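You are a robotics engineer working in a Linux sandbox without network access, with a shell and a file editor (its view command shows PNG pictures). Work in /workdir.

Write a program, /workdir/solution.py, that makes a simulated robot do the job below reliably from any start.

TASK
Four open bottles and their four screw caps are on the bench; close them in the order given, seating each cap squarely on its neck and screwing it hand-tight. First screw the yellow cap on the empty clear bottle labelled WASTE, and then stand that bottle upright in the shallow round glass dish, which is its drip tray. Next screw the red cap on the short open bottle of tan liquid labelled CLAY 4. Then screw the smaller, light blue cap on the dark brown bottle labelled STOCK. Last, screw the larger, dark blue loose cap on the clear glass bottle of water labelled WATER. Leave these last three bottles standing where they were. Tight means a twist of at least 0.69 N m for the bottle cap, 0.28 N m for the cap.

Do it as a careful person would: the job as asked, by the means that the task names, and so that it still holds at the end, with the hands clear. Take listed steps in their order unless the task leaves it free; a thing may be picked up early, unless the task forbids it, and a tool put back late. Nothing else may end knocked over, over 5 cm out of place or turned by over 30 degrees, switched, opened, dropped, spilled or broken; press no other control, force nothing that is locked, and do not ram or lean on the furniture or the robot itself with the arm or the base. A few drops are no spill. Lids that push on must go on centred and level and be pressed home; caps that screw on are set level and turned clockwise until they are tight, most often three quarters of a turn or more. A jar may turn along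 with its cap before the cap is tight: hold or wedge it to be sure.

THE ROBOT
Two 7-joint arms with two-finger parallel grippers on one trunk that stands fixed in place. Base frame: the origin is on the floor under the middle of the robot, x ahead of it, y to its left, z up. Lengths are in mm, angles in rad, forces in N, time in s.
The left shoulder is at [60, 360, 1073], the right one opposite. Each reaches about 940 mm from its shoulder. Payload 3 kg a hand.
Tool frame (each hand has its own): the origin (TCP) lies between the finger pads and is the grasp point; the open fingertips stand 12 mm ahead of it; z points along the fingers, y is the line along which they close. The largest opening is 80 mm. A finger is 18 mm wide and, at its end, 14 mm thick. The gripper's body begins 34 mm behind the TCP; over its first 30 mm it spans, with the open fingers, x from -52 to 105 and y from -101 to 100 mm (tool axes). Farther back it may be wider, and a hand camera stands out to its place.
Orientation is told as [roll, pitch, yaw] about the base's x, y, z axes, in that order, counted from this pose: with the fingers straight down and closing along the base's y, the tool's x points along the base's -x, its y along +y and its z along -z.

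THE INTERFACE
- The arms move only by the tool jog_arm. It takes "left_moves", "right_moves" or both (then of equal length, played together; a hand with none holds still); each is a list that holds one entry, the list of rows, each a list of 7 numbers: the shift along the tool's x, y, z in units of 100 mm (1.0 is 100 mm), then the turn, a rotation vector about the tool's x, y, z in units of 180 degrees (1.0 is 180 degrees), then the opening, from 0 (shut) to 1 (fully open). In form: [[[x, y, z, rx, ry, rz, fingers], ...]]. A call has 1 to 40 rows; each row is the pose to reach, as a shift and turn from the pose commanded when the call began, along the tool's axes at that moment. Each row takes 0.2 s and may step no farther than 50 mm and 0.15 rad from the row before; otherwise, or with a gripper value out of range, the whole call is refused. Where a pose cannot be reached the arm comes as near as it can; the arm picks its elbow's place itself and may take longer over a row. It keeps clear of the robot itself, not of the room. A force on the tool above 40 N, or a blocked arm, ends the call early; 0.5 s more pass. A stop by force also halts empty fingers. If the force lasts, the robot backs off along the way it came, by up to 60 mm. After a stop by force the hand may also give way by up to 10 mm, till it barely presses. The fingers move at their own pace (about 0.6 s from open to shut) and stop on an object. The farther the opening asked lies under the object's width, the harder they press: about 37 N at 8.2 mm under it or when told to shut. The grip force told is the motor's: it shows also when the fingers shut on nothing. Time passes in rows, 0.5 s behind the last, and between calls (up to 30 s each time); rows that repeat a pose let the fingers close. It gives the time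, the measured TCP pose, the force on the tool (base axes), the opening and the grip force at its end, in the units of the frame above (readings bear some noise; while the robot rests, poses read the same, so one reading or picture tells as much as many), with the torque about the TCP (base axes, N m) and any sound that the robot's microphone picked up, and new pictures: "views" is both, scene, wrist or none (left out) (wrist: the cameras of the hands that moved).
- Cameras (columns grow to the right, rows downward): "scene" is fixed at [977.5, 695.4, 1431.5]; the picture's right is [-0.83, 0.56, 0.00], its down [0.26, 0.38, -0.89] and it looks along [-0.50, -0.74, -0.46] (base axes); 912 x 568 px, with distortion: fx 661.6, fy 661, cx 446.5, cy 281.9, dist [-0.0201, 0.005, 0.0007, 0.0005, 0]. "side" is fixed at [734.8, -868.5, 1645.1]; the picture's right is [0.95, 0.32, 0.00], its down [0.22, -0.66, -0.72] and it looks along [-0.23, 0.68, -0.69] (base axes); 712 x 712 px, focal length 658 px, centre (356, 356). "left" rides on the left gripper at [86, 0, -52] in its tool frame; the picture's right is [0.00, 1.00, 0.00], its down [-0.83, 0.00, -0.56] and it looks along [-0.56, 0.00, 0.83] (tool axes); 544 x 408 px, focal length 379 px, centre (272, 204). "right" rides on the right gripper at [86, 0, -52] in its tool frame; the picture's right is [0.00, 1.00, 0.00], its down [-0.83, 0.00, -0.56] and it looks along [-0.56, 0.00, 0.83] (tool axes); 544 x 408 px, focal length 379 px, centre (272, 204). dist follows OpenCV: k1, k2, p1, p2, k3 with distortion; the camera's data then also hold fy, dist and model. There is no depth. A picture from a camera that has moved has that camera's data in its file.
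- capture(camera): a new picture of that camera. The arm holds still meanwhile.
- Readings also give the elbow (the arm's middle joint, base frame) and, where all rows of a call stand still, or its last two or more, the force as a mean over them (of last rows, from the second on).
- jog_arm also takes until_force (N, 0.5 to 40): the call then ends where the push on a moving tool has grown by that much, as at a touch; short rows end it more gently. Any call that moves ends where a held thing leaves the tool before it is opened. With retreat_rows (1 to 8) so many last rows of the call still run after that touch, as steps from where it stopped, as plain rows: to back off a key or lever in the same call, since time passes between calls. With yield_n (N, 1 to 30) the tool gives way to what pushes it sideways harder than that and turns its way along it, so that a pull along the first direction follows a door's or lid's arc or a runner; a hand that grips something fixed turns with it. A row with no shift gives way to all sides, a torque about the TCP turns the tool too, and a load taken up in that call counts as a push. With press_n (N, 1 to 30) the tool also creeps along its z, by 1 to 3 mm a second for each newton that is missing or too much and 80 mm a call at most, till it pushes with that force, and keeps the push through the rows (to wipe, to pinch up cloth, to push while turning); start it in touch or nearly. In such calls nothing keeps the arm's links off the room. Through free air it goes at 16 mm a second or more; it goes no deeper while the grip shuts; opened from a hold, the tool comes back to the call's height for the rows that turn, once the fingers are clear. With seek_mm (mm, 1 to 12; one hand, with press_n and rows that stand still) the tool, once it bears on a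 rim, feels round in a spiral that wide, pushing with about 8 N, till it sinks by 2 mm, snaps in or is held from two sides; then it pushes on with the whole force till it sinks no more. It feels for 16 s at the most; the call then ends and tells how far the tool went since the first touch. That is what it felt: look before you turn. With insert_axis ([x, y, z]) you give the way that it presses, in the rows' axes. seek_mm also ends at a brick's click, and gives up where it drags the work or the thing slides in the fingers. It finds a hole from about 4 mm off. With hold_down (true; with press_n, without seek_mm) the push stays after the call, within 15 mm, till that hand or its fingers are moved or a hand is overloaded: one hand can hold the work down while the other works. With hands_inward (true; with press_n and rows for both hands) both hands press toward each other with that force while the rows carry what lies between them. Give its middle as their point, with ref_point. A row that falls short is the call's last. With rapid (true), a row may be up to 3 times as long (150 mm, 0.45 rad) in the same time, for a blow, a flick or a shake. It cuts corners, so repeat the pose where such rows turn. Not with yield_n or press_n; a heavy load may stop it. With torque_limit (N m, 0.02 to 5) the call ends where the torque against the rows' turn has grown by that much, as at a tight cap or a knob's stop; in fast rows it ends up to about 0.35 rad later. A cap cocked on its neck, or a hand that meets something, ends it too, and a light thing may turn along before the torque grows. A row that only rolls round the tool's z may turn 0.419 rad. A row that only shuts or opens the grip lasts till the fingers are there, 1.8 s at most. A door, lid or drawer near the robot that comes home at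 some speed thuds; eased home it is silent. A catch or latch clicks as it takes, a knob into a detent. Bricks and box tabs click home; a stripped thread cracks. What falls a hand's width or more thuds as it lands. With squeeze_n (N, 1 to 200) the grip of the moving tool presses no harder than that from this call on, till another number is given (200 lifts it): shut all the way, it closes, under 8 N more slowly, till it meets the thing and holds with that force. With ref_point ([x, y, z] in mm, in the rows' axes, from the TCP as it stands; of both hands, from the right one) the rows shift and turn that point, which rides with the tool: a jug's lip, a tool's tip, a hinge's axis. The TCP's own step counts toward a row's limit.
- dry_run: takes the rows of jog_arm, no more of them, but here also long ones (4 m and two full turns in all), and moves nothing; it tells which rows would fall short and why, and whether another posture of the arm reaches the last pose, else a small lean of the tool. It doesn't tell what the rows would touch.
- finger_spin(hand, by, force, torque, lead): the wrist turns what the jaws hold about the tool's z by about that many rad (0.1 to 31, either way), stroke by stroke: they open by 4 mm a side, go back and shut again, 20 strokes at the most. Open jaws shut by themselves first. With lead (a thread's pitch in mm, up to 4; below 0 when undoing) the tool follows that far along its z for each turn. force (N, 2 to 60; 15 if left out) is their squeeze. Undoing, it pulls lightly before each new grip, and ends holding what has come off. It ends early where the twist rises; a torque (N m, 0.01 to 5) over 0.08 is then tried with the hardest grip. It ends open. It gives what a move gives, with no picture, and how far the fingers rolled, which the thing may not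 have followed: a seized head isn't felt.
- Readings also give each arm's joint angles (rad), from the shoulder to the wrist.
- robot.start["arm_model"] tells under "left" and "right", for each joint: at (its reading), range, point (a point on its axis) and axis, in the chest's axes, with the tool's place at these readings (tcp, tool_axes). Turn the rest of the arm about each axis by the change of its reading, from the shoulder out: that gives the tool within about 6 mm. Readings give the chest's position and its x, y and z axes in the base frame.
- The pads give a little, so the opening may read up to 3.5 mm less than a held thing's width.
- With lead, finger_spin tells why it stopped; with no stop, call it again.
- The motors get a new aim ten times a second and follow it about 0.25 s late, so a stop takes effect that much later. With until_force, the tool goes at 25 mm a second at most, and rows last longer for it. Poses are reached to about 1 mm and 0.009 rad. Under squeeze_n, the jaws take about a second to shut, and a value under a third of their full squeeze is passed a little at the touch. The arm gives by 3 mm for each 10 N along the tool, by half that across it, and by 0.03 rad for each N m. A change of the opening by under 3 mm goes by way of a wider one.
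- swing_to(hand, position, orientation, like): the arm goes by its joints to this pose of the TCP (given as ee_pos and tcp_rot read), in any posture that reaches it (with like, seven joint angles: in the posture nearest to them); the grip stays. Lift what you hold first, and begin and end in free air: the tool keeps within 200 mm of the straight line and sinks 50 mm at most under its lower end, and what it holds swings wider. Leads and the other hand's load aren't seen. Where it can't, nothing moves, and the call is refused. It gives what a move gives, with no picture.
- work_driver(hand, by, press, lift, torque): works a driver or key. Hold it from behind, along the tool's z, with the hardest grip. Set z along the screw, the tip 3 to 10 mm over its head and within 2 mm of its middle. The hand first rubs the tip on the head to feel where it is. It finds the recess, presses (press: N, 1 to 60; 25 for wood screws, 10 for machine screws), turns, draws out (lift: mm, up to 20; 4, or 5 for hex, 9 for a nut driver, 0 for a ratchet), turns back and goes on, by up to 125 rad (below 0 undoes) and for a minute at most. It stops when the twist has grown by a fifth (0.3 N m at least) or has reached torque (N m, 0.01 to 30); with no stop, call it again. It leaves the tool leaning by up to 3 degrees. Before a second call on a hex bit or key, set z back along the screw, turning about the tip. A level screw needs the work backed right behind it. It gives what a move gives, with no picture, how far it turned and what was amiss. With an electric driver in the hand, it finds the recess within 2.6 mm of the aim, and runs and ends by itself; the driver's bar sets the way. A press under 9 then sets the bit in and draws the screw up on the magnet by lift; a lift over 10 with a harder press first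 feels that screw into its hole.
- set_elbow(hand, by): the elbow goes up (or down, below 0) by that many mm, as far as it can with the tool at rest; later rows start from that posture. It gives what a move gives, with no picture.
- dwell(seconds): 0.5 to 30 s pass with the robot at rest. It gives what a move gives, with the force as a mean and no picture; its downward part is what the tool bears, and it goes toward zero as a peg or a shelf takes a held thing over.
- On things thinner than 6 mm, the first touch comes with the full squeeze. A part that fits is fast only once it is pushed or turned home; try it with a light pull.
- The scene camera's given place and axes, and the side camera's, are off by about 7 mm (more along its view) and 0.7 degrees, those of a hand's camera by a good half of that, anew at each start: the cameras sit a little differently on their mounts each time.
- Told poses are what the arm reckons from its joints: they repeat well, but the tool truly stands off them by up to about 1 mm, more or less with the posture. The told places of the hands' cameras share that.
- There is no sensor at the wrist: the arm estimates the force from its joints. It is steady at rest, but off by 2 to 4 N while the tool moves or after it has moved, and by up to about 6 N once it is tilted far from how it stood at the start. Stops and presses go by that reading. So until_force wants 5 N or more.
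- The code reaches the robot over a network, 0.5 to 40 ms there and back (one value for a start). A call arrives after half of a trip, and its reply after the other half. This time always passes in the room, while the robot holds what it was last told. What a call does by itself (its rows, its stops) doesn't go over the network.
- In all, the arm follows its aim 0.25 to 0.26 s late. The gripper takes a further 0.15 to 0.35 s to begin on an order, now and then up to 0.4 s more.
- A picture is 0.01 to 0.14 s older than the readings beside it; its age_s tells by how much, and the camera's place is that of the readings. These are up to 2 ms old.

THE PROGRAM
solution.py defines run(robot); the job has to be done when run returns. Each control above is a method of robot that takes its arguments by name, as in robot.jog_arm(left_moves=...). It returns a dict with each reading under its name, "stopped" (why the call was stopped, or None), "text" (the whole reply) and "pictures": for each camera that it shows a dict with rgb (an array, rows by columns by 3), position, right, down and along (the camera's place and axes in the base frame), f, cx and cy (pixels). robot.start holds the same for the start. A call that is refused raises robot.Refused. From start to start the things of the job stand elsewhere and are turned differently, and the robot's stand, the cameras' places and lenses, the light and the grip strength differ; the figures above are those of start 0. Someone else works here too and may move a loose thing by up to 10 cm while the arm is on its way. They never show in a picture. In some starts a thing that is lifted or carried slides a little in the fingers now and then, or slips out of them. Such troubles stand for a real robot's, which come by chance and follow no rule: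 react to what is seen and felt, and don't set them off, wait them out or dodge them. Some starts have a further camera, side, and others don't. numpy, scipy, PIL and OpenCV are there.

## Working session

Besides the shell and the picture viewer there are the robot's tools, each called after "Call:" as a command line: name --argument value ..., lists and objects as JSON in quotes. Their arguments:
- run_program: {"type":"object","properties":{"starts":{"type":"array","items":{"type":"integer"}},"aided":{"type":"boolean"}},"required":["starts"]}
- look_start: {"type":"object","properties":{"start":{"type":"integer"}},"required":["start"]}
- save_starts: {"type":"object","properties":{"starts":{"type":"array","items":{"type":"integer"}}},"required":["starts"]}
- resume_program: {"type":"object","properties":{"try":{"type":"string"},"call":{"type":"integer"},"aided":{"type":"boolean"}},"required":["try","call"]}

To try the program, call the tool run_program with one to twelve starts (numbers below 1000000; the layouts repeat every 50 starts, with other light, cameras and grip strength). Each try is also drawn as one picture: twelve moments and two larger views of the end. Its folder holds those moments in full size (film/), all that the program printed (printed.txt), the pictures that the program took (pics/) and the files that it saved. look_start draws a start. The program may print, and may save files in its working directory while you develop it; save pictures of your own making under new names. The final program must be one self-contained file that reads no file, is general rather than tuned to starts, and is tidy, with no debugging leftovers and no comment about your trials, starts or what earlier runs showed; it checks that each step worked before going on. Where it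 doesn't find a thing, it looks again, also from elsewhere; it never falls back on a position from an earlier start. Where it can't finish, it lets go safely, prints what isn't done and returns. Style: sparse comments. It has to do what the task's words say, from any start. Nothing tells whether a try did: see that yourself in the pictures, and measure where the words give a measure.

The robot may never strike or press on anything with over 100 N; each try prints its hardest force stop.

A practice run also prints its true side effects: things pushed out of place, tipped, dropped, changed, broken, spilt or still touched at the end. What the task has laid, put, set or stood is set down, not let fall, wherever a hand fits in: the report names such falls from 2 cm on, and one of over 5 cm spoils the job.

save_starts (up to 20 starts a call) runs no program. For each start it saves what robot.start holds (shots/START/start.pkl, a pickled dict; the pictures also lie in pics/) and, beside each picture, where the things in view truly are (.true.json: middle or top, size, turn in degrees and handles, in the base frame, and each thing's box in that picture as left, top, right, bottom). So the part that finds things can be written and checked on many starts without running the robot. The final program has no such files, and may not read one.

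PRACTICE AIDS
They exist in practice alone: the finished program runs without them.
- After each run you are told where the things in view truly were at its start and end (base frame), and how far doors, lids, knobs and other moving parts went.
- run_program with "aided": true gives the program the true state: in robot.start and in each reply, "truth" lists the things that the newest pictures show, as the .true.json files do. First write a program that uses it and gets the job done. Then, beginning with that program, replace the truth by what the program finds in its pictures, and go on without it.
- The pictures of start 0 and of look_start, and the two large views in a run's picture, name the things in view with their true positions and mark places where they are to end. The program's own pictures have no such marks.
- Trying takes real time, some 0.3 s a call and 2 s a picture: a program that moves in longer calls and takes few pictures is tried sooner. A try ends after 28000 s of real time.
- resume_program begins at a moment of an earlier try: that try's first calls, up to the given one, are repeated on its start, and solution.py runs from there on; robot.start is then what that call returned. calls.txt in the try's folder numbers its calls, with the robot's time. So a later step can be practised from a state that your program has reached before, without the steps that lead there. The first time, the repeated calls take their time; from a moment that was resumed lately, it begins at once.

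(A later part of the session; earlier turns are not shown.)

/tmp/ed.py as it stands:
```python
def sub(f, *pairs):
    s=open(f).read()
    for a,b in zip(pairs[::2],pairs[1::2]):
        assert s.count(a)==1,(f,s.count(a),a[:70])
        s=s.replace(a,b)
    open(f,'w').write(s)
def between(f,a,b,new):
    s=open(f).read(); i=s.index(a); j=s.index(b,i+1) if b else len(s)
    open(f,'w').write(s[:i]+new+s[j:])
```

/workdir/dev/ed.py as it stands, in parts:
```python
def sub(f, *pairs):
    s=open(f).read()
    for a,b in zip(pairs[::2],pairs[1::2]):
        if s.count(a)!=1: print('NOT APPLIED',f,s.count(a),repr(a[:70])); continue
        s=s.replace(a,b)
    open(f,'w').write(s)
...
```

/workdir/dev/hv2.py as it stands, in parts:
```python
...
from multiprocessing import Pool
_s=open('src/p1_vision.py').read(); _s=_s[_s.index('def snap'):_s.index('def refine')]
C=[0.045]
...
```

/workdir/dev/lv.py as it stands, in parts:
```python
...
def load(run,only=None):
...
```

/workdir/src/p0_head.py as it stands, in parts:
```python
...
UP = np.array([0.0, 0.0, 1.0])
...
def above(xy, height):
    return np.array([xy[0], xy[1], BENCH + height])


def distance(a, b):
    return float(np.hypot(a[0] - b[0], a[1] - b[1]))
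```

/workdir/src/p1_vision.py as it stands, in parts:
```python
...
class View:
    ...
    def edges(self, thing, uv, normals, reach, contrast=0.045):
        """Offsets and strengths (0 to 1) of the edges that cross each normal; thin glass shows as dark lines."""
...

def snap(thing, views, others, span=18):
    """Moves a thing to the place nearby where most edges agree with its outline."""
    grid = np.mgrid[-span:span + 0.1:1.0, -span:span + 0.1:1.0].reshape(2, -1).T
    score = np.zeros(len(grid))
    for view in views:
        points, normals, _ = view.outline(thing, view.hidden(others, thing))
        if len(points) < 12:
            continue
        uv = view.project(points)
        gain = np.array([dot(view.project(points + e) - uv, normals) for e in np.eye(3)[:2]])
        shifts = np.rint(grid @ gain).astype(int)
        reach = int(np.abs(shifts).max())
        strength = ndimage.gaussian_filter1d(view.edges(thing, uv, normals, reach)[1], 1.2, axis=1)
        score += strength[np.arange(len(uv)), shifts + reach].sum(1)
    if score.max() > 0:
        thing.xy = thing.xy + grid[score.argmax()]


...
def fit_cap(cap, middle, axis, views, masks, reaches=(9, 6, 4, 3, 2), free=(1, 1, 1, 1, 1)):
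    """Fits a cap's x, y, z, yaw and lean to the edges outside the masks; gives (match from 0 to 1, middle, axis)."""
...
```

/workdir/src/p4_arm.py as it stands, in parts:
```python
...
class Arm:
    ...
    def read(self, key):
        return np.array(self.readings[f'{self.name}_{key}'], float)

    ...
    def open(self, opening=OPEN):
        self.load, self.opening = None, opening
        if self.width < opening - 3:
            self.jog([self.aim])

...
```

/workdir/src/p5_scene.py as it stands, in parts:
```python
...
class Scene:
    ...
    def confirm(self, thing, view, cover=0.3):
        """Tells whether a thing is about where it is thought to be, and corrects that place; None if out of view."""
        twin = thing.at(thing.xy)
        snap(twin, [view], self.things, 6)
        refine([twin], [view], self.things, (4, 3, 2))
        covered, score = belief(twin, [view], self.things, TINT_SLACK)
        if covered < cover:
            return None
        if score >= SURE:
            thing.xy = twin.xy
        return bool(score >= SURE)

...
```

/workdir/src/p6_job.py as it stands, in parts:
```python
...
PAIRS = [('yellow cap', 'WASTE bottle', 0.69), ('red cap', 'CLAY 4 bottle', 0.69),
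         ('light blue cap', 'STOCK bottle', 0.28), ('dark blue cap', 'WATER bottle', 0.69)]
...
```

```bash
cd /workdir; cat src/p6_job.py
```

```text
# Cap, bottle, and the twist that counts as tight in N m.
PAIRS = [('yellow cap', 'WASTE bottle', 0.69), ('red cap', 'CLAY 4 bottle', 0.69),
         ('light blue cap', 'STOCK bottle', 0.28), ('dark blue cap', 'WATER bottle', 0.69)]
TWIST_MARGIN = 0.4
PRESS_DEPTH = 9.0
DISH_FLOOR = 4.0
DISH_LIFT = 37.0


def grip_width(thing):
    return 2 * thing.cylinders()[-1][0] - 2


def likeliest_offset(misses):
    """Where the neck most likely is, given the offsets at which the cap has met its rim."""
    offsets = np.mgrid[-4:4.1:0.25, -4:4.1:0.25].reshape(2, -1).T
    odds = 1 / (1 + dot(offsets, offsets) / 3) ** 3
    for miss in misses:
        odds *= 1 - np.exp(-dot(offsets - miss, offsets - miss) ** 2)
    return offsets[odds.argmax()]


def surely_above(twists, least):
    """The more of the last readings agree, the less margin their mean needs."""
    return any(np.mean(twists[-n:]) > least + TWIST_MARGIN / math.sqrt(n) for n in range(1, len(twists) + 1))


class Job:
    def __init__(self, robot):
        readings = dict(robot.start)
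        self.robot = robot
        self.arms = [Arm(robot, name, readings) for name in ('left', 'right')]
        self.scene = Scene(self.arms)
        self.planner = Planner(self.arms, self.scene.bench)
        self.homes = {}
        self.holding = None

    def plan(self, *left_out):
        return self.planner.without(self.scene.things, *left_out)

    def capping(self, cap, bottle):
        return self.planner.capping(cap, bottle, self.scene.things)

    def hover(self, arm, thing, yaw, tilt):
        """Brings the hand over a thing and measures its place from there."""
        self.scene.make_way(arm)
        height = max(thing.top + 55, 185)
        if arm.load:
            arm.go(self.plan(arm.load).ferry(arm, thing.xy, height, yaw, tilt), step=30)
        else:
            back = (height - thing.top + 20) * math.tan(0.28 - tilt) - 100
            arm.travel(thing.xy - max(back, 0) * heading(yaw), height, yaw, tilt)
        view = arm.look()
        if self.scene.confirm(thing, view) is False:
            raise Trouble(f'the {thing.name} is no longer where it was')
        return view

    def grasp(self, arm, thing, yaw, tilt):
        self.hover(arm, thing, yaw, tilt)
        self.grip(arm, thing, above(thing.xy, thing.top - BITE))

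    def grip(self, arm, thing, tcp, axis=UP):
        arm.opening = AJAR
        arm.climb(tcp[2] - BENCH, tcp, until_force=9)
        arm.shut(grip_width(thing))
        closing = arm.tool[:2, 1]
        thing.xy = thing.xy + closing * (closing @ (arm.tcp[:2] - thing.xy))
        arm.attach(thing, axis)

    def set_down(self, arm):
        arm.land(0.0)
        arm.load.foot = 0.0
        self.let_go(arm)

    def let_go(self, arm):
        arm.open(AJAR)
        if arm.tcp[2] < BENCH + 180:
            arm.climb(185, step=25)

    def resting_place(self, arm, cap, tilt, near, suits):
        """The nearest spot that suits and on which this hand can lay a cap, with the yaw for that; or None."""
        for xy in self.plan(cap).spots(cap, near):
            laid = Thing(cap.name, xy)
            yaw = self.plan(cap).grip_yaw(arm, laid, tilt)
            if yaw is not None and suits(laid):
                return xy, yaw
        return None

    def lay_aside(self, arm, suits=lambda laid: True, near=None):
        """Puts the cap in the hand on a spot from which it can be taken anew."""
        cap, tilt = arm.load, np.clip(arm.level_tilt(), *STEEPEST)
        place = self.resting_place(arm, cap, tilt, cap.xy if near is None else near, suits)
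        if not place:
            raise Trouble(f'there is no room to lay the {cap.name} down')
        xy, yaw = place
        self.scene.make_way(arm)
        arm.go(self.plan(cap).ferry(arm, xy, 185, yaw, tilt), step=30)
        arm.climb(cap.kind.height + 35, xy, step=12)
        self.set_down(arm)

    def retrieve(self, cap, bottle):
        """Sees to it that a cap that has slipped out is upright again, on the bench or on its neck."""
        for _ in range(5):
            middle, axis = self.scene.seek_fallen(cap)
            upper = axis if axis[2] > -0.3 else -axis
            foot = middle - cap.kind.height / 2 * upper
            cap.xy, cap.foot = foot[:2], foot[2] - BENCH
            on_neck = distance(cap.xy, bottle.xy) < 4 and abs(cap.foot - bottle.kind.thread) < 5
            if axis[2] > 0.985 and (cap.foot < 7 or on_neck):
                cap.astray = False
                if on_neck:
                    self.scene.join(cap, bottle)
                return
            tcp = middle + axis * axis[2] * (cap.kind.height / 2 - BITE)
            grip = self.plan(cap).fallen_grip(tcp, upper)
            if not grip:
                self.make_room(cap)
                continue
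            arm, yaw, tilt = grip
            self.scene.make_way(arm)
            arm.travel(tcp, 205, yaw, tilt)
            self.grip(arm, cap, tcp, upper)
            arm.climb(185, step=25)
            if axis @ arm.tool[:, 2] > 0.8:
                arm = self.turn_over(arm)
            self.lay_aside(arm, near=middle[:2])
        raise Trouble(f'the {cap.name} does not come to lie upright')

    def turn_over(self, giver):
        """Passes a cap that is held by its open end to the other hand, which takes it by its top."""
        cap, taker = giver.load, next(arm for arm in self.arms if arm is not giver)
        tool = from_side(-giver.side * math.pi / 2) @ Rot.from_euler('y', giver.level_tilt()).as_matrix()
        facing = from_side(giver.side * math.pi / 2) @ Rot.from_euler('z', taker.side * math.pi / 2).as_matrix()
        ahead = facing[:, 2]
        self.scene.park(giver)
        giver.swing((above((560, 0), LOOKOUT), tool))
        tcp = above(cap.xy, cap.foot) + BITE * ahead
        taker.open()
        taker.swing((tcp - 80 * ahead, facing))
        try:
            taker.go([(tcp, facing)], step=15, until_force=9)
            taker.shut(grip_width(cap))
            giver.open()
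            foot = tcp + (cap.kind.height - BITE) * ahead
            cap.xy, cap.foot = foot[:2], foot[2] - BENCH
            taker.attach(cap, -ahead)
        finally:
            if not taker.load:
                taker.open()
            giver.go(giver.shifted(110 * ahead), step=25)
        self.scene.park(giver)
        self.scene.park(taker)
        return taker

    def relocate(self, bottle, suits):
        """Carries a bottle to the nearest spot that suits; gives what `suits` made of that spot, or None."""
        for xy in self.plan(bottle).spots(bottle, bottle.xy):
            found = suits(bottle.at(xy))
            route = found and self.plan(bottle).route(bottle, xy, self.arms)
            if route:
                self.carry(bottle, route)
                return found
        return None

    def bring_together(self, cap, bottle):
        """Moves a cap or its bottle, so that one hand can reach both."""
        def stroke(placed, least=0.9):
            return self.plan(cap, bottle).best_stroke(self.arms, placed.xy, bottle.kind.height, least=least)

        if not stroke(bottle, 0.45) and self.relocate(bottle, stroke):
            return
        for tilt, arm in itertools.product(TILTS, self.arms):
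            yaw = self.plan(cap).grip_yaw(arm, cap, tilt)
            place = yaw is not None and self.resting_place(arm, cap, tilt, bottle.xy,
                                                           lambda laid: self.capping(laid, bottle))
            if place:
                self.grasp(arm, cap, yaw, tilt)
                return self.lay_aside(arm, near=place[0])
        self.make_room(cap)

    def make_room(self, thing):
        """Moves a bottle aside that keeps the hands from a thing."""
        bottles = [t for t in self.scene.things if t.kind.neck and 0 < distance(t.xy, thing.xy) < 145]
        for bottle in sorted(bottles, key=lambda bottle: distance(bottle.xy, thing.xy)):
            if self.relocate(bottle, lambda placed: distance(placed.xy, thing.xy) > 165):
                return
        self.scene.map_again(thing.xy)
        raise Trouble(f'no hand fits round the {thing.name}')

    def put_on(self, cap, bottle):
        """Sets a cap on its bottle and starts it on the thread."""
        self.scene.review(bottle.xy, cap.xy)
        self.empty_hands()
        if cap.astray:
            self.retrieve(cap, bottle)
        if bottle.cap:
            return self.start_anew(bottle)
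        plan = self.capping(cap, bottle)
        if not plan:
            self.bring_together(cap, bottle)
            raise Trouble(f'no arm reaches both the {cap.name} and the {bottle.name}')
        yaw, stroke = plan
        self.grasp(stroke.arm, cap, yaw, stroke.tilt)
        try:
            self.seat(stroke, cap, bottle)
        except Trouble:
            # The bottle may have been moved, so the cap goes down well away from it.
            if stroke.arm.load:
                self.lay_aside(stroke.arm, lambda laid: distance(laid.xy, bottle.xy) > 245)
            raise
        self.start_thread(stroke, bottle)

    def start_anew(self, bottle):
        stroke = self.plan(bottle).best_stroke(self.arms, bottle.xy, bottle.kind.height)
        if not stroke:
            raise Trouble(f'no hand fits round the {bottle.cap.name}')
        self.hover(stroke.arm, bottle, stroke.first, stroke.tilt)
        self.start_thread(stroke, bottle)

    def seat(self, stroke, cap, bottle):
        """Lowers the cap over the neck; where it meets the rim, tries a little to the side."""
        arm, rim, thread = stroke.arm, bottle.top, bottle.kind.thread
        for tries in (9, 14, 20):
            if not self.scene.gauge_cap(arm, self.hover(arm, bottle, stroke.first, stroke.tilt)):
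                self.lay_aside(arm)
                raise Trouble(f'the {cap.name} has slid in the fingers')
            arm.go(arm.shifted(np.r_[bottle.xy - cap.xy, rim + 14 - cap.foot]), until_force=9)
            arm.follow(arm.shifted(np.r_[bottle.xy - cap.xy, -9.0]), step=3.0, until_force=6)
            misses = []
            while len(misses) < tries:
                arm.follow(arm.shifted(np.r_[bottle.xy + likeliest_offset(misses) - cap.xy, 0.0]))
                if not arm.touch_down(cap.foot - thread + 10):
                    raise Trouble(f'the {bottle.name} is no longer under its cap')
                if cap.foot < rim - 7:
                    if cap.foot > thread + 2:
                        arm.touch_down(cap.foot - thread + 4, 9)
                    return self.scene.join(cap, bottle)
                misses.append(cap.xy - bottle.xy)
                arm.follow(arm.shifted(4.0 * UP))
        raise Trouble(f'the {cap.name} does not go over the neck')

    def start_thread(self, stroke, bottle):
        """Lets the cap settle squarely on the thread and gives it its first turn, pressing the bottle to the bench."""
        arm, span = stroke.arm, stroke.first - stroke.last
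        count = math.ceil((FIRST_TURN - 0.35) / span)
        angle = min(span, FIRST_TURN / count)
        for k in range(count):
            arm.open(AJAR)
            if k:
                arm.screw(bottle.xy, -angle, pitch=0.0)
            arm.climb(bottle.top - BITE, bottle.xy, until_force=9)
            arm.shut(grip_width(bottle))
            arm.follow(arm.shifted(-PRESS_DEPTH * UP), step=2.0)
            if arm.screw(bottle.xy, angle):
                raise Trouble(f'the hand met something while turning the {bottle.cap.name}')
            arm.follow(arm.shifted((arm.tcp - arm.aim[0]) * UP))
        self.let_go(arm)
        bottle.cap_level, bottle.threaded = bottle.kind.thread - PITCH * FIRST_TURN / (2 * math.pi), True

    def lift(self, bottle, route):
        """Takes a bottle by its head and sees that it comes along."""
        arm = route.arm
        self.grasp(arm, bottle, arm.bearing(bottle.xy) + route.offset, route.tilt)
        self.homes.setdefault(bottle, (bottle.xy, arm))
        stood = bottle.foot
        arm.climb(arm.tcp[2] - BENCH + LOW_LIFT, step=8)
        if self.scene.left_behind(bottle, stood, arm.look()):
            arm.touch_down(LOW_LIFT + 8)
            self.let_go(arm)
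            bottle.foot, bottle.threaded = stood, False
            raise Trouble(f'the {bottle.name} did not come along with the hand')

    def carry(self, bottle, route, dish=None):
        """Takes a bottle along a route, low over the bench."""
        arm = route.arm
        self.lift(bottle, route)
        height = arm.tcp[2] - BENCH - bottle.foot + route.lift
        way = [arm.within_reach(arm.bearing(xy), arm.range_to(xy), height, route.offset, route.tilt)
               for xy in route.path]
        arm.climb(height, step=8)
        arm.go(way, step=15)
        if route.lift > DISH_LIFT:
            arm.climb(height - route.lift + DISH_LIFT, route.path[-1], until_force=9)
        view = arm.look()
        self.scene.gauge_bottle(arm, view)
        if not dish:
            arm.follow(arm.shifted(np.r_[route.path[-1] - bottle.xy, 0.0]), step=5)
            self.set_down(arm)
            if not self.scene.confirm(bottle, arm.look()):
                raise Trouble(f'the {bottle.name} does not stand where it was set down')
            return
        if self.scene.confirm(dish, view, 0.15) is not False:
            arm.follow(arm.shifted(np.r_[dish.xy - bottle.xy, 0.0]), step=5)
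            if arm.land(DISH_FLOOR):
                bottle.foot = DISH_FLOOR
                return self.let_go(arm)
        arm.go(way[::-1], step=15)
        arm.climb(height - route.lift + DISH_LIFT, route.path[0], until_force=9)
        raise Trouble('the dish is no longer where it was')

    def tighten(self, bottle, least):
        """One hand holds the bottle while the other turns its cap home."""
        def tightening(placed):
            return self.plan(bottle).tightening(bottle, placed.xy)

        self.scene.review(bottle.xy, span=400)
        if not bottle.threaded:
            self.start_anew(bottle)
        plan = tightening(bottle) or self.relocate(bottle, tightening)
        if not plan:
            self.make_room(bottle)
            raise Trouble(f'the hands find no room round the {bottle.name}')
        hold, stroke = plan
        self.planner.tried.append((bottle.xy, hold.azimuth))
        self.take_hold(bottle, hold)
        self.turn_home(bottle, hold.arm, stroke, least)
        self.scene.park(stroke.arm)
        self.release_hold()
        self.planner.tried.clear()

    def take_hold(self, bottle, hold):
        arm, way = hold.arm, hold_way(bottle.xy, hold)
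        self.scene.make_way(arm)
        self.scene.park(arm)
        arm.open()
        self.holding = arm, way
        arm.swing(way[0], hold.posture[0])
        arm.go(way[1:2])
        twin = bottle.at(bottle.xy)
        if not self.scene.confirm(twin, arm.look(), 0.15) or distance(twin.xy, bottle.xy) > 6:
            raise Trouble(f'the {bottle.name} is no longer where it was')
        arm.go(way[2:5], until_force=10)
        arm.go(way[5:], step=8, until_force=10)
        arm.shut(2 * bottle.kind.body[1][0])
        closing = arm.tool[:2, 1]
        bottle.xy = bottle.xy + closing * (closing @ (arm.tcp[:2] - bottle.xy))

    def release_hold(self):
        arm, way = self.holding
        arm.open()
        reached = int(np.argmin([np.linalg.norm(p - arm.tcp) for p, _ in way[:5]]))
        if reached == 4:
            arm.go(way[4:5], step=10)
        arm.go(way[reached::-1], step=25)
        self.scene.park(arm)
        self.holding = None

    def turn_home(self, bottle, holder, stroke, least):
        """Long strokes till the twist rises, then small steps till both hands feel that it is tight."""
        def felt():
            return (arm.twist(axis) - holder.twist(axis)) / 2

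        arm, axis = stroke.arm, bottle.xy
        arm.travel(axis, bottle.top + 55, stroke.first, stroke.tilt)
        arm.opening = AJAR
        arm.climb(bottle.top - BITE, axis, until_force=9)
        first, span = arm.station()[3], stroke.first - stroke.last
        idle, twists, total, wary = [], [], 0.0, 0
        while total < 3 * math.pi:
            idle.append(felt())
            arm.shut(grip_width(bottle))
            arm.follow([arm.aim], rest=3)
            idle.append(felt())
            turned = 0.0
            while turned < span - 0.03 and not surely_above(twists, least):
                if wary:
                    if arm.screw(axis, 0.045, rest=2):
                        raise Trouble(f'the hand met something while turning the {bottle.cap.name}')
                    wary -= 1
                elif arm.screw(axis, span - turned, 0.06, torque_limit=0.35):
                    wary = 3
                turned = first - arm.station()[3]
                twists.append(felt() - np.mean(idle))
                wary = 3 if twists[-1] > 0.2 else wary
            total += turned
            arm.open(AJAR)
            if surely_above(twists, least):
                print(f'The {bottle.cap.name} is tight at about {twists[-1]:.2f} N m.')
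                bottle.cap_level = bottle.kind.thread - PITCH
                return self.let_go(arm)
            arm.screw(axis, -turned, pitch=0.0)
        raise Trouble(f'the {bottle.cap.name} does not get tight')

    def route_to(self, bottle, goal, arms, dish=None):
        """A route to the goal, with these arms if may be; where there is none, the bottle is set down on the way."""
        def direct(placed, arms=self.arms):
            planner = self.plan(bottle, dish) if dish else self.plan(bottle)
            return planner.route(placed, goal, arms, DISH_LIFT if dish else LOW_LIFT)

        routes = filter(None, (direct(bottle, arms), direct(bottle)))
        route = min(routes, key=lambda route: route.lift > 100, default=None) or self.relocate(bottle, direct)
        if not route:
            raise Trouble(f'no arm can carry the {bottle.name} to its place')
        return route

    def put_back(self, bottle):
        """Brings a bottle that was moved aside home, if possible with the same arm, which undoes its turn too."""
        self.scene.review(bottle.xy, span=20)
        home, arm = self.homes.get(bottle, (bottle.xy, None))
        if distance(home, bottle.xy) > 12:
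            self.scene.review(bottle.xy, home, span=250)
            self.carry(bottle, self.route_to(bottle, home, [arm]))
            if distance(home, bottle.xy) > 12:
                raise Trouble(f'the {bottle.name} does not stand where it was')
        self.homes.pop(bottle, None)

    def stand_in_dish(self, bottle, dish):
        self.scene.review(bottle.xy, span=20)
        if distance(bottle.xy, dish.xy) > 9:
            dish.occupied = False
            self.scene.review(dish.xy, bottle.xy, (dish.xy + bottle.xy) / 2, span=250)
            route = self.route_to(bottle, dish.xy, [], dish)
            self.carry(bottle, route, dish)
            dish.occupied = self.scene.shows_inside(bottle, dish, route.arm.look())
        views = (self.scene.overlook(dish.xy, variant, CRUISE) for variant in range(4))
        dish.occupied = dish.occupied or any(self.scene.shows_inside(bottle, dish, view) for view in views)
        if not dish.occupied:
            self.scene.review(dish.xy, span=20)
            raise Trouble(f'the {bottle.name} is not seen to stand in the dish')

    def recover(self):
        """Frees the hands; a cap that is being carried stays in its hand."""
        for arm in self.arms:
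            if self.holding and self.holding[0] is arm:
                continue
            if arm.load and arm.load.kind.neck:
                self.set_down(arm)
            elif not arm.load:
                self.let_go(arm)
            self.scene.park(arm)
        if self.holding:
            self.release_hold()

    def attempt(self, step, *arguments, tries=8):
        """Runs a step till it works; gives what went wrong last, or None."""
        fault = None
        for _ in range(tries):
            try:
                if fault:
                    print(f'Trying again: {fault}.')
                    self.recover()
                step(*arguments)
                return None
            except (Trouble, self.robot.Refused) as error:
                fault = error
        return fault

    def empty_hands(self):
        for arm in self.arms:
            if arm.load:
                self.lay_aside(arm)

    def withdraw(self):
        self.recover()
        self.empty_hands()
        self.recover()

    def placing(self, bottle):
        if bottle.name == 'WASTE bottle':
            return f'stand the {bottle.name} in the dish', self.stand_in_dish, bottle, self.scene.named['dish']
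        return f'leave the {bottle.name} where it was', self.put_back, bottle

    def steps(self):
        named = self.scene.named
        yield 'find the things', self.scene.survey
        for cap, bottle, least in PAIRS:
            yield f'put the {cap} on the {bottle}', self.put_on, named[cap], named[bottle]
            yield f'tighten the {cap}', self.tighten, named[bottle], least
            yield self.placing(named[bottle])
        for _, bottle, _ in PAIRS[:-1]:
            yield f'check the place of the {bottle}', *self.placing(named[bottle])[1:]


def run(robot):
    job = Job(robot)
    steps = list(job.steps())
    while steps:
        fault = job.attempt(*steps[0][1:])
        if fault:
            print(f'Stopped: {fault}.')
            break
        steps.pop(0)
    job.attempt(job.withdraw, tries=2)
    print('Not done: ' + '; '.join(step[0] for step in steps) if steps else 'All four bottles are closed.')
```

```bash
cd /workdir; cat dev/gc.py; echo ------; cat dev/gc2.py; echo -----; cat build.sh; cat dev/ed.py; ls dev
```

```text
src=open('dev/lv.py').read().split("if __name__")[0]; exec(src)
from multiprocessing import Pool
PAIR={c:b for c,b,_ in PAIRS}
def one(run):
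    try: D=pickle.load(open(f'runs/{run}/views.pkl','rb'))
    except Exception: return []
    ns=[d['n'] for d in D['views'] if d['load'] in PAIR]
    if not ns: return []
    V,_=load(run,ns); out=[]
    for n,v in V.items():
        cap=v.T[v.d['load']]
        if distance(v.T[PAIR[cap.name]].xy,v.d['tcp'])>15: continue
        middle=above(cap.xy,cap.top-cap.kind.height/2)
        fits=[fit_cap(cap,middle-s*UP,UP,[v],[0*v.blocked]) for s in range(0,16,3)]
        m,mid,ax=max(fits,key=lambda f:f[0])
        out.append((run,n,cap.name,m,math.acos(ax[2]),mid-middle,[(round(float(f[0]),2),round(math.acos(f[2][2]),2),(f[1]-middle).round(1).tolist()) for f in fits]))
    return out
runs=[p.split('/')[1] for p in sorted(glob.glob('runs/02[3578]*/views.pkl')+glob.glob('runs/03[248]*/views.pkl'))]
with Pool(2) as P: R=sum(P.map(one,runs),[])
for c in PAIR:
    r=[x for x in R if x[2]==c]
    print(c,len(r),'match',np.percentile([x[3] for x in r],[0,5,50,100]),'lean',np.percentile([x[4] for x in r],[50,90,97,100]).round(3).tolist())
for x in R:
    if x[4]>0.08 or x[3]<0.25: print(x[:3],round(x[3],2),round(x[4],3),x[5],x[6][:3])
------
src=open('dev/lv.py').read().split("if __name__")[0]; exec(src)
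PAIR={c:b for c,b,_ in PAIRS}
V,D=load('038_start43'); ims=[]
for n,v in V.items():
    if v.d['load'] not in PAIR: continue
    cap=v.T[v.d['load']]
    middle=above(cap.xy,cap.top-cap.kind.height/2)
    fits=[fit_cap(cap,middle-s*UP,UP,[v],[0*v.blocked]) for s in range(-3,16,3)]
    print(n,cap.name,v.d['arm'],[(round(float(f[0]),2),round(math.acos(f[2][2]),2),(f[1]-middle).round(1).tolist()) for f in fits[:3]])
    if n in (45,60):
        im=cv2.resize(v.bgr,None,fx=2,fy=2)
        for (mid,ax),col in (((middle,UP),(0,0,255)),(max(fits[1:],key=lambda f:f[0])[1:],(255,0,0))):
            for u in v.project(cap_edges(cap.kind,mid,ax,v.eye)[0]): cv2.circle(im,tuple(int(x) for x in u*2+.5),2,col,-1)
        ims.append(im[380:])
cv2.imwrite('v/m.png',np.vstack(ims))
-----
#!/bin/bash
cd /workdir; cat src/p[0-9]_*.py > solution.py; for f in "$@"; do cat dev/$f.py >> solution.py; done; python3 -m py_compile solution.py && wc -l solution.py
def sub(f, *pairs):
    s=open(f).read()
    for a,b in zip(pairs[::2],pairs[1::2]):
        if s.count(a)!=1: print('NOT APPLIED',f,s.count(a),repr(a[:70])); continue
        s=s.replace(a,b)
    open(f,'w').write(s)
def between(f,a,b,new):
    s=open(f).read()
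    try: i=s.index(a); j=s.index(b,i+1) if b else len(s)
    except ValueError: print('NOT APPLIED',f,a,b); return
    open(f,'w').write(s[:i]+new+s[j:])
b1.py
b2.py
base0.py
c1.py
c2.py
c3.py
col.py
creep.py
dbg.py
drift.py
e1.py
e10.py
e11.py
e12.py
e13.py
e14.py
e15.py
e16.py
e17.py
e18.py
e2.py
e3.py
e4.py
e5.py
e6.py
e7.py
e8.py
e9.py
ed.py
edge.py
ends.py
f1.py
f2.py
f3.py
f4.py
f5.py
fc.py
fc2.py
fg.py
final_candidate_1.py
final_candidate_2.py
gb.py
gb2.py
gb3.py
gb4.py
gb5.py
gc.py
gc2.py
handview.py
ho.py
hol.py
hv.py
hv2.py
kin0.py
lay.py
lint.py
lv.py
moved.py
ov.py
pk.py
pk2.py
pm.py
ps.py
ps.sh
shapes.pkl
show.py
sl.py
sv.py
t1.py
tb.py
tc.py
tf.py
th.py
tp.py
tq.py
tr.py
turn.py
tv.py
tw.py
vis0.py
```

```bash
cd /workdir; sed -e 's/\[0\*v.blocked\]) for s/[0*v.blocked],(14,9,6,4,3,2)) for s/' dev/gc.py > dev/gc3.py; (time OMP_NUM_THREADS=1 python3 dev/gc.py) 2>&1 | tail -20; echo; (time OMP_NUM_THREADS=1 python3 dev/gc3.py) 2>&1 | tail -20
```

```text
yellow cap 71 match [0.18 0.36 0.53 0.67] lean [0.009, 0.018, 0.027, 0.109]
red cap 66 match [0.41 0.46 0.56 0.72] lean [0.008, 0.02, 0.029, 0.034]
light blue cap 66 match [0.24 0.37 0.49 0.76] lean [0.015, 0.046, 0.064, 0.083]
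dark blue cap 62 match [0.26 0.31 0.43 0.72] lean [0.018, 0.054, 0.066, 0.074]
('023_start212', 213, 'light blue cap') 0.39 0.083 [-0.47  0.39  1.35] [(0.37, 0.03, [-0.4, 0.5, 1.2]), (0.39, 0.08, [-0.5, 0.4, 1.4]), (0.18, 0.17, [-0.1, 0.7, -4.4])]
('025_start228', 219, 'light blue cap') 0.24 0.051 [-1.61 -0.38  1.2 ] [(0.24, 0.05, [-1.6, -0.4, 1.2]), (0.15, 0.03, [-1.7, -0.4, -2.5]), (0.11, 0.12, [-0.4, 0.1, -3.7])]
('038_start43', 45, 'yellow cap') 0.18 0.109 [ 0.46  0.63 -1.65] [(0.16, 0.03, [0.1, 0.7, 0.6]), (0.18, 0.11, [0.5, 0.6, -1.6]), (0.1, 0.11, [0.8, 0.5, -5.3])]

real	0m8.766s
user	0m15.048s
sys	0m0.642s

yellow cap 71 match [0.34 0.4  0.53 0.68] lean [0.009, 0.022, 0.047, 0.074]
red cap 66 match [0.42 0.48 0.56 0.72] lean [0.009, 0.026, 0.033, 0.052]
light blue cap 66 match [0.23 0.37 0.49 0.76] lean [0.015, 0.046, 0.061, 0.078]
dark blue cap 62 match [0.31 0.33 0.44 0.72] lean [0.025, 0.059, 0.067, 0.077]
('025_start228', 219, 'light blue cap') 0.23 0.069 [-1.67 -0.38  1.37] [(0.23, 0.07, [-1.7, -0.4, 1.4]), (0.13, 0.17, [-1.9, -0.3, 1.4]), (0.12, 0.12, [-0.5, 0.1, -3.0])]

real	0m9.819s
user	0m16.761s
sys	0m0.658s
```

```bash
cd /workdir; cat src/p4_arm.py; ls runs | tail -30; nproc
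```

```text
CRUISE = 235.0
LOOKOUT = 390.0
PITCH = 4.0


class Trouble(Exception):
    """A step did not go as it should."""


def euler_angles(tool):
    R = tool @ TOOL_DOWN
    if abs(R[2, 0]) > 0.99999:
        return [0.0, -math.copysign(math.pi / 2, R[2, 0]), math.atan2(-R[0, 1], R[1, 1])]
    return Rot.from_matrix(R).as_euler('xyz').tolist()


class Arm:
    """Moves one arm. readings is shared by both arms; aim is the pose last commanded."""

    def __init__(self, robot, name, readings):
        self.robot, self.name, self.readings = robot, name, readings
        self.side = 1 if name == 'left' else -1
        self.chain = Chain(robot.start['arm_model'][name], robot.start)
        self.mount = np.zeros(6)
        self.aim = self.tcp, self.tool
        self.opening = OPEN
        self.load = self.load_offset = self.load_axis = self.load_width = None

    def read(self, key):
        return np.array(self.readings[f'{self.name}_{key}'], float)

    @property
    def tcp(self):
        return self.read('ee_pos')

    @property
    def tool(self):
        return Rot.from_euler('xyz', self.read('tcp_rot')).as_matrix() @ TOOL_DOWN

    @property
    def width(self):
        return float(self.read('gripper_width'))

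    def twist(self, xy):
        """The torque on the hand about the upright axis through xy."""
        return float(self.read('moment')[2] + np.cross(self.tcp - above(xy, 0), self.read('ft_force'))[2] / 1000)

    def bearing(self, xy):
        return math.atan2(xy[1] - self.chain.shoulder[1], xy[0] - self.chain.shoulder[0])

    def range_to(self, xy):
        return distance(xy, self.chain.shoulder)

    def polar(self, bearing, reach):
        return self.chain.shoulder[:2] + reach * heading(bearing)

    def yaw_offsets(self):
        """The yaws, counted from the bearing, that the wrist allows."""
        return np.sort(self.side * YAW_STEP * np.arange(-20, 11))

    def reaches(self, tcp, tool, extra=0.0):
        line = tcp - 207 * tool[:, 2] - self.chain.shoulder
        along = line @ tool[:, 2]
        wrist = math.hypot(along, np.linalg.norm(line - along * tool[:, 2]) - 88)
        return WRIST_REACH[0] < wrist < WRIST_REACH[1] + extra

    def natural(self, tcp, tool):
        q, _ = self.chain.postures(tcp, tool, 240)
        return q[np.argmin(q[:, 2] ** 2 + 0.3 * q[:, 4] ** 2 + 0.1 * q[:, 0] ** 2)] if len(q) else None

    def at_ease(self, tcp, tool):
        q = self.natural(tcp, tool)
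        return q is not None and abs(q[2]) < 0.8 and np.minimum(q - self.chain.lo, self.chain.hi - q).min() > 0.25

    def jog(self, poses, **options):
        origin, axes = self.aim
        rows = [np.r_[(p - origin) @ axes / 100, Rot.from_matrix(axes.T @ R).as_rotvec() / math.pi,
                      self.opening / OPEN].tolist() for p, R in poses]
        reply = self.robot.jog_arm(**{f'{self.name}_moves': [rows]}, **options)
        self.readings.update(reply)
        self.aim = (self.tcp, self.tool) if reply['stopped'] else poses[-1]
        if self.load:
            self.track_load('left the tool' in (reply['stopped'] or ''))
        return reply

    def track_load(self, gone=False):
        thing, foot = self.load, self.tcp + self.tool @ self.load_offset
        thing.xy, thing.foot = foot[:2], foot[2] - BENCH
        if gone or self.width < self.load_width - 7:
            self.load, thing.foot, thing.astray = None, 0.0, not thing.kind.neck
            raise Trouble(f'the {thing.name} slipped out of the fingers')

    def attach(self, thing, axis=UP):
        self.load, self.load_axis, self.load_width = thing, axis @ self.tool, self.width
        self.load_offset = (above(thing.xy, thing.foot) - self.tcp) @ self.tool

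    def level_tilt(self):
        """The hand's tilt at which its load is upright."""
        return math.atan2(self.load_axis[0], -self.load_axis[2])

    def follow(self, way, step=45.0, turn=0.145, rest=0, **options):
        """Goes through the poses in straight lines; tells whether it was stopped."""
        places, tools = (np.array(part) for part in zip(self.aim, *way))
        spins = Rot.from_matrix(tools[:-1].transpose(0, 2, 1) @ tools[1:]).as_rotvec()
        shifts = np.diff(places, axis=0)
        rows = np.maximum(np.linalg.norm(shifts, axis=1) / step, np.linalg.norm(spins, axis=1) / turn)
        clock = np.r_[0, np.cumsum(rows + 1e-6)]
        poses = []
        for t in np.interp(np.linspace(0, clock[-1], max(1, math.ceil(clock[-1] - 0.02)) + 1)[1:], clock,
                           np.arange(len(clock))):
            k = min(int(t), len(way) - 1)
            poses.append((places[k] + (t - k) * shifts[k], tools[k] @ Rot.from_rotvec((t - k) * spins[k]).as_matrix()))
        poses += poses[-1:] * rest
        while poses:
            turned = [Rot.from_matrix(self.aim[1].T @ R).magnitude() > 2.9 for _, R in poses[:40]]
            count = (turned + [True]).index(True)
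            if self.jog(poses[:count], **options)['stopped']:
                return True
            poses = poses[count:]
        return False

    def go(self, way, **options):
        """A move through free air, which has to arrive."""
        stopped = self.follow(way, **options)
        askew = Rot.from_matrix(self.tool.T @ self.aim[1]).magnitude()
        if stopped or np.linalg.norm(self.tcp - self.aim[0]) > 12 or askew > 0.1:
            self.aim = self.tcp, self.tool
            raise Trouble(f'the {self.name} hand did not get through')
        if np.linalg.norm(self.tcp - self.aim[0]) > 1.8 or askew > 0.015:
            self.aim = self.tcp, self.tool
            self.follow(way[-1:], **options)

    def shifted(self, shift):
        return [(self.aim[0] + shift, self.aim[1])]

    def touch_down(self, depth, force=6.0):
        """Lowers the hand gently; tells whether it met something."""
        return self.follow(self.shifted(-depth * UP), step=2.0, until_force=force)

    def land(self, level):
        """Lowers the load till it stands; tells whether it does so at this level."""
        level += self.load.kind.radius * np.linalg.norm((self.tool @ self.load_axis)[:2])
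        if self.load.foot > level + 22:
            self.follow(self.shifted((level + 18 - self.load.foot) * UP), until_force=8)
        for leeway in (2.5, 5.5):
            touched = self.touch_down(self.load.foot - level + 9)
            if not touched or self.load.foot < level + leeway:
                return touched
        return False

    def within_reach(self, bearing, reach, height, offset, tilt):
        tool = from_above(bearing + offset, tilt)
        while reach > 500 and not self.reaches(above(self.polar(bearing, reach), height), tool, 9):
            reach -= 1
        return above(self.polar(bearing, reach), height), tool

    def station(self):
        """The aim as bearing, reach, height, yaw from the bearing, and tilt."""
        p, R = self.aim
        bearing, wrist = self.bearing(p), self.side * self.read('joint angles')[6]
        offset = wrist + wrap(math.atan2(-R[0, 1], R[1, 1]) - bearing - wrist)
        return np.array([bearing, self.range_to(p), p[2] - BENCH, offset, math.asin(R[2, 0])])

    def sweep(self, first, last):
        count = math.ceil(max(np.linalg.norm((last - first)[:3] * [first[1], 1, 1]) / 33,
                              math.hypot(last[0] + last[3] - first[0] - first[3], last[4] - first[4]) / 0.13, 0.1))
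        return [self.within_reach(*station) for station in np.linspace(first, last, count + 1)[1:]]

    def climb(self, height, xy=None, **options):
        """Goes straight up or down, as far as the arm's reach allows that."""
        first = self.station()
        if xy is not None:
            first[3] += first[0] - self.bearing(xy)
            first[:2] = self.bearing(xy), self.range_to(xy)
        self.go([self.within_reach(*first)] + self.sweep(first, np.r_[first[:2], height, first[3:]]), **options)

    def travel(self, xy, height, yaw, tilt):
        """Goes up, over all that stands on the bench, and down to a pose above it."""
        first = self.station()
        last = np.array([self.bearing(xy), self.range_to(xy), height, yaw - self.bearing(xy), tilt])
        if np.abs((last - first) * [500, 1, 1, 100, 100]).max() < 2:
            return
        stations = [first] + [np.r_[end[:2], CRUISE, end[3:]] for end in (first, last) if end[2] < CRUISE] + [last]
        self.go([pose for pair in zip(stations, stations[1:]) for pose in self.sweep(*pair)])

    def swing(self, pose, posture=None, tries=3):
        posture = self.natural(*pose) if posture is None else posture
        if posture is None:
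            raise Trouble(f'the {self.name} arm has no posture for its next pose')
        try:
            self.readings.update(self.robot.swing_to(hand=self.name, position=pose[0].tolist(),
                                                     orientation=euler_angles(pose[1]), like=posture.tolist()))
        except self.robot.Refused:
            if tries == 1:
                raise
            return self.swing(pose, posture, tries - 1)
        self.aim = self.tcp, self.tool
        if self.load:
            self.track_load()
        if np.linalg.norm(self.tcp - pose[0]) > 12:
            raise Trouble(f'the {self.name} arm did not swing round')

    def unwind(self):
        """The elbow creeps sideways as the hand goes to and fro; this brings it upright again."""
        if abs(self.read('joint angles')[2]) > 0.45:
            self.swing(self.aim)

    def escape(self, xy, height, yaw, tilt):
        """Gets out of a posture in which rows fall short: up by single rows, then by the joints."""
        for _ in range(10):
            self.aim = self.tcp, self.tool
            if self.tcp[2] < BENCH + CRUISE + 40:
                inward = -25 * heading(self.bearing(self.tcp)) * (self.tcp[2] > BENCH + 185)
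                self.follow(self.shifted(np.r_[inward, 35.0]))
        self.swing((above(xy, height), from_above(yaw, tilt)))

    def screw(self, xy, angle, turn=0.14, pitch=PITCH, **options):
        """Turns clockwise about the upright axis through xy, sinking with the thread."""
        origin, axes = self.aim
        lever, way = self.tcp - above(xy, 0), []
        for a in np.linspace(0, angle, math.ceil(abs(angle) / turn) + 1)[1:]:
            spin = Rot.from_rotvec(-a * UP).as_matrix()
            way.append((origin + spin @ lever - lever - pitch * a / (2 * math.pi) * UP, spin @ axes))
        return self.follow(way, turn=turn, **options)

    def open(self, opening=OPEN):
        self.load, self.opening = None, opening
        if self.width < opening - 3:
            self.jog([self.aim])

    def shut(self, width):
        """Shuts the fingers on something that should be this wide."""
        self.opening = 0.0
        self.jog([self.aim])
        if abs(self.width - width) > 5:
            self.jog([self.aim] * 5)
        if abs(self.width - width) > 5:
            raise Trouble(f'the {self.name} fingers shut to {self.width:.0f} mm, not {width:.0f} mm')

    def look(self):
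        picture = self.jog([self.aim] * 2, views='wrist')['pictures'][self.name]
        return View(picture, self.mount, self.tcp, self.tool, self.width)
033_start34
033_start35
033_start36
033_start37
033_start38
033_start39
033_start40
033_start41
034_start37
035_start37
036_start37
037_start1031
037_start1034
037_start1037
037_start1039
037_start42
037_start43
037_start44
037_start45
037_start46
037_start47
037_start48
037_start49
038_start1031
038_start42
038_start43
038_start49
039_start48
040_start48
040_start49
2
```

```bash
cd /workdir; sed -e 's/\[0\*v.blocked\]) for s/[0*v.blocked],(14,10,7,5,3,2)) for s/' dev/gc.py > dev/gc3.py; OMP_NUM_THREADS=1 python3 dev/gc3.py 2>&1 | tail -20
cat > dev/gc4.py <<'E'
src=open('dev/lv.py').read().split("if __name__")[0]; exec(src)
from multiprocessing import Pool
PAIR={c:b for c,b,_ in PAIRS}
def one(run):
    try: D=pickle.load(open(f'runs/{run}/views.pkl','rb'))
    except Exception: return []
    ns=[d['n'] for d in D['views'] if d['load'] in PAIR]
    if not ns: return []
    V,_=load(run,ns); out=[]
    for n,v in V.items():
        cap=v.T[v.d['load']]
        if distance(v.T[PAIR[cap.name]].xy,v.d['tcp'])>15: continue
        middle=above(cap.xy,cap.top-cap.kind.height/2)
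        r=[]
        for reaches in ((9,6,4,3,2),(14,9,6,4,3,2),(14,10,7,5,3,2)):
            m,mid,ax=max([fit_cap(cap,middle-s*UP,UP,[v],[0*v.blocked],reaches) for s in range(0,16,3)],key=lambda f:f[0])
            r.append(mid-cap.kind.height/2*ax-middle+cap.kind.height/2*UP)
        out.append((cap.name,np.array(r)))
    return out
runs=[p.split('/')[1] for p in sorted(glob.glob('runs/02[3578]*/views.pkl')+glob.glob('runs/03[248]*/views.pkl'))]
with Pool(2) as P: R=sum(P.map(one,runs),[])
for c in PAIR:
    r=np.array([x[1] for x in R if x[0]==c])
    print(c)
    for k in range(3):
        print('  xy',np.percentile(np.linalg.norm(r[:,k,:2],axis=1),[50,90,100]),'z',np.percentile(r[:,k,2],[0,10,50,90,100]),'diff to first',np.percentile(np.linalg.norm(r[:,k]-r[:,0],axis=1),[50,90,100]))
E
OMP_NUM_THREADS=1 python3 dev/gc4.py
```

```text
yellow cap 71 match [0.34 0.4  0.53 0.68] lean [0.01, 0.022, 0.051, 0.076]
red cap 66 match [0.42 0.48 0.56 0.72] lean [0.009, 0.027, 0.037, 0.06]
light blue cap 66 match [0.23 0.37 0.48 0.76] lean [0.015, 0.051, 0.06, 0.075]
dark blue cap 62 match [0.31 0.33 0.43 0.72] lean [0.028, 0.059, 0.075, 0.089]
('025_start228', 219, 'light blue cap') 0.23 0.07 [-1.67 -0.38  1.37] [(0.23, 0.07, [-1.7, -0.4, 1.4]), (0.17, 0.17, [-2.0, -0.3, 1.5]), (0.12, 0.12, [-0.6, 0.0, -2.8])]
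('032_start512', 290, 'dark blue cap') 0.38 0.089 [-1.01 -1.47  3.54] [(0.37, 0.07, [-0.9, -0.8, 2.6]), (0.38, 0.09, [-1.0, -1.5, 3.5]), (0.13, 0.21, [-0.4, -1.3, 1.7])]
yellow cap
  xy [0.42 0.81 2.11] z [-1.57 -0.17  0.23  1.11  2.8 ] diff to first [0. 0. 0.]
  xy [0.45 0.98 1.39] z [-0.7  -0.22  0.3   1.67  3.84] diff to first [0.19 1.09 3.69]
  xy [0.5  0.94 1.4 ] z [-0.64 -0.19  0.28  1.69  3.97] diff to first [0.13 1.41 3.9 ]
red cap
  xy [0.53 1.01 2.04] z [-17.05  -0.17   0.45   1.32   1.98] diff to first [0. 0. 0.]
  xy [0.63 1.12 2.  ] z [-17.31  -0.03   0.62   1.77   2.16] diff to first [0.11 0.67 1.39]
  xy [0.65 1.11 2.  ] z [-17.31  -0.04   0.63   1.92   2.34] diff to first [0.16 0.78 1.46]
light blue cap
  xy [0.79 1.45 4.01] z [-0.35  0.04  0.76  1.43  1.92] diff to first [0. 0. 0.]
  xy [0.81 1.38 4.02] z [-0.35  0.08  0.75  1.5   1.93] diff to first [0.05 0.78 1.17]
  xy [0.8  1.59 4.  ] z [-0.35  0.09  0.74  1.49  1.93] diff to first [0.07 0.86 1.17]
dark blue cap
  xy [0.63 1.28 1.62] z [-0.48  0.09  1.21  2.47  3.41] diff to first [0. 0. 0.]
  xy [0.71 1.43 1.99] z [-0.49  0.19  1.71  3.26  3.96] diff to first [0.4  1.33 2.42]
  xy [0.75 1.47 1.98] z [-0.48  0.15  1.72  3.39  3.93] diff to first [0.42 1.4  2.73]
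```

```bash
cd /workdir; python3 - <<'E'
exec(open('dev/ed.py').read())
sub('src/p1_vision.py',"def snap(thing, views, others, span=18):","def snap(thing, views, others, span=18, **options):",
 "view.edges(thing, uv, normals, reach)[1], 1.2, axis=1)","view.edges(thing, uv, normals, reach, **options)[1], 1.2, axis=1)")
sub('src/p5_scene.py',"snap(twin, [view], self.things, 6)","snap(twin, [view], self.things, 6, contrast=0.15)")
E
./build.sh; python3 dev/lint.py; diff solution.py dev/final_candidate_2.py; awk 'length>120' solution.py
```

```text
1919 solution.py
unused local refine mount
unused local refine mount
unused attrs set()
268c268
< def snap(thing, views, others, span=18, **options):
---
> def snap(thing, views, others, span=18):
280c280
<         strength = ndimage.gaussian_filter1d(view.edges(thing, uv, normals, reach, **options)[1], 1.2, axis=1)
---
>         strength = ndimage.gaussian_filter1d(view.edges(thing, uv, normals, reach)[1], 1.2, axis=1)
1332c1332
<         snap(twin, [view], self.things, 6, contrast=0.15)
---
>         snap(twin, [view], self.things, 6)
```

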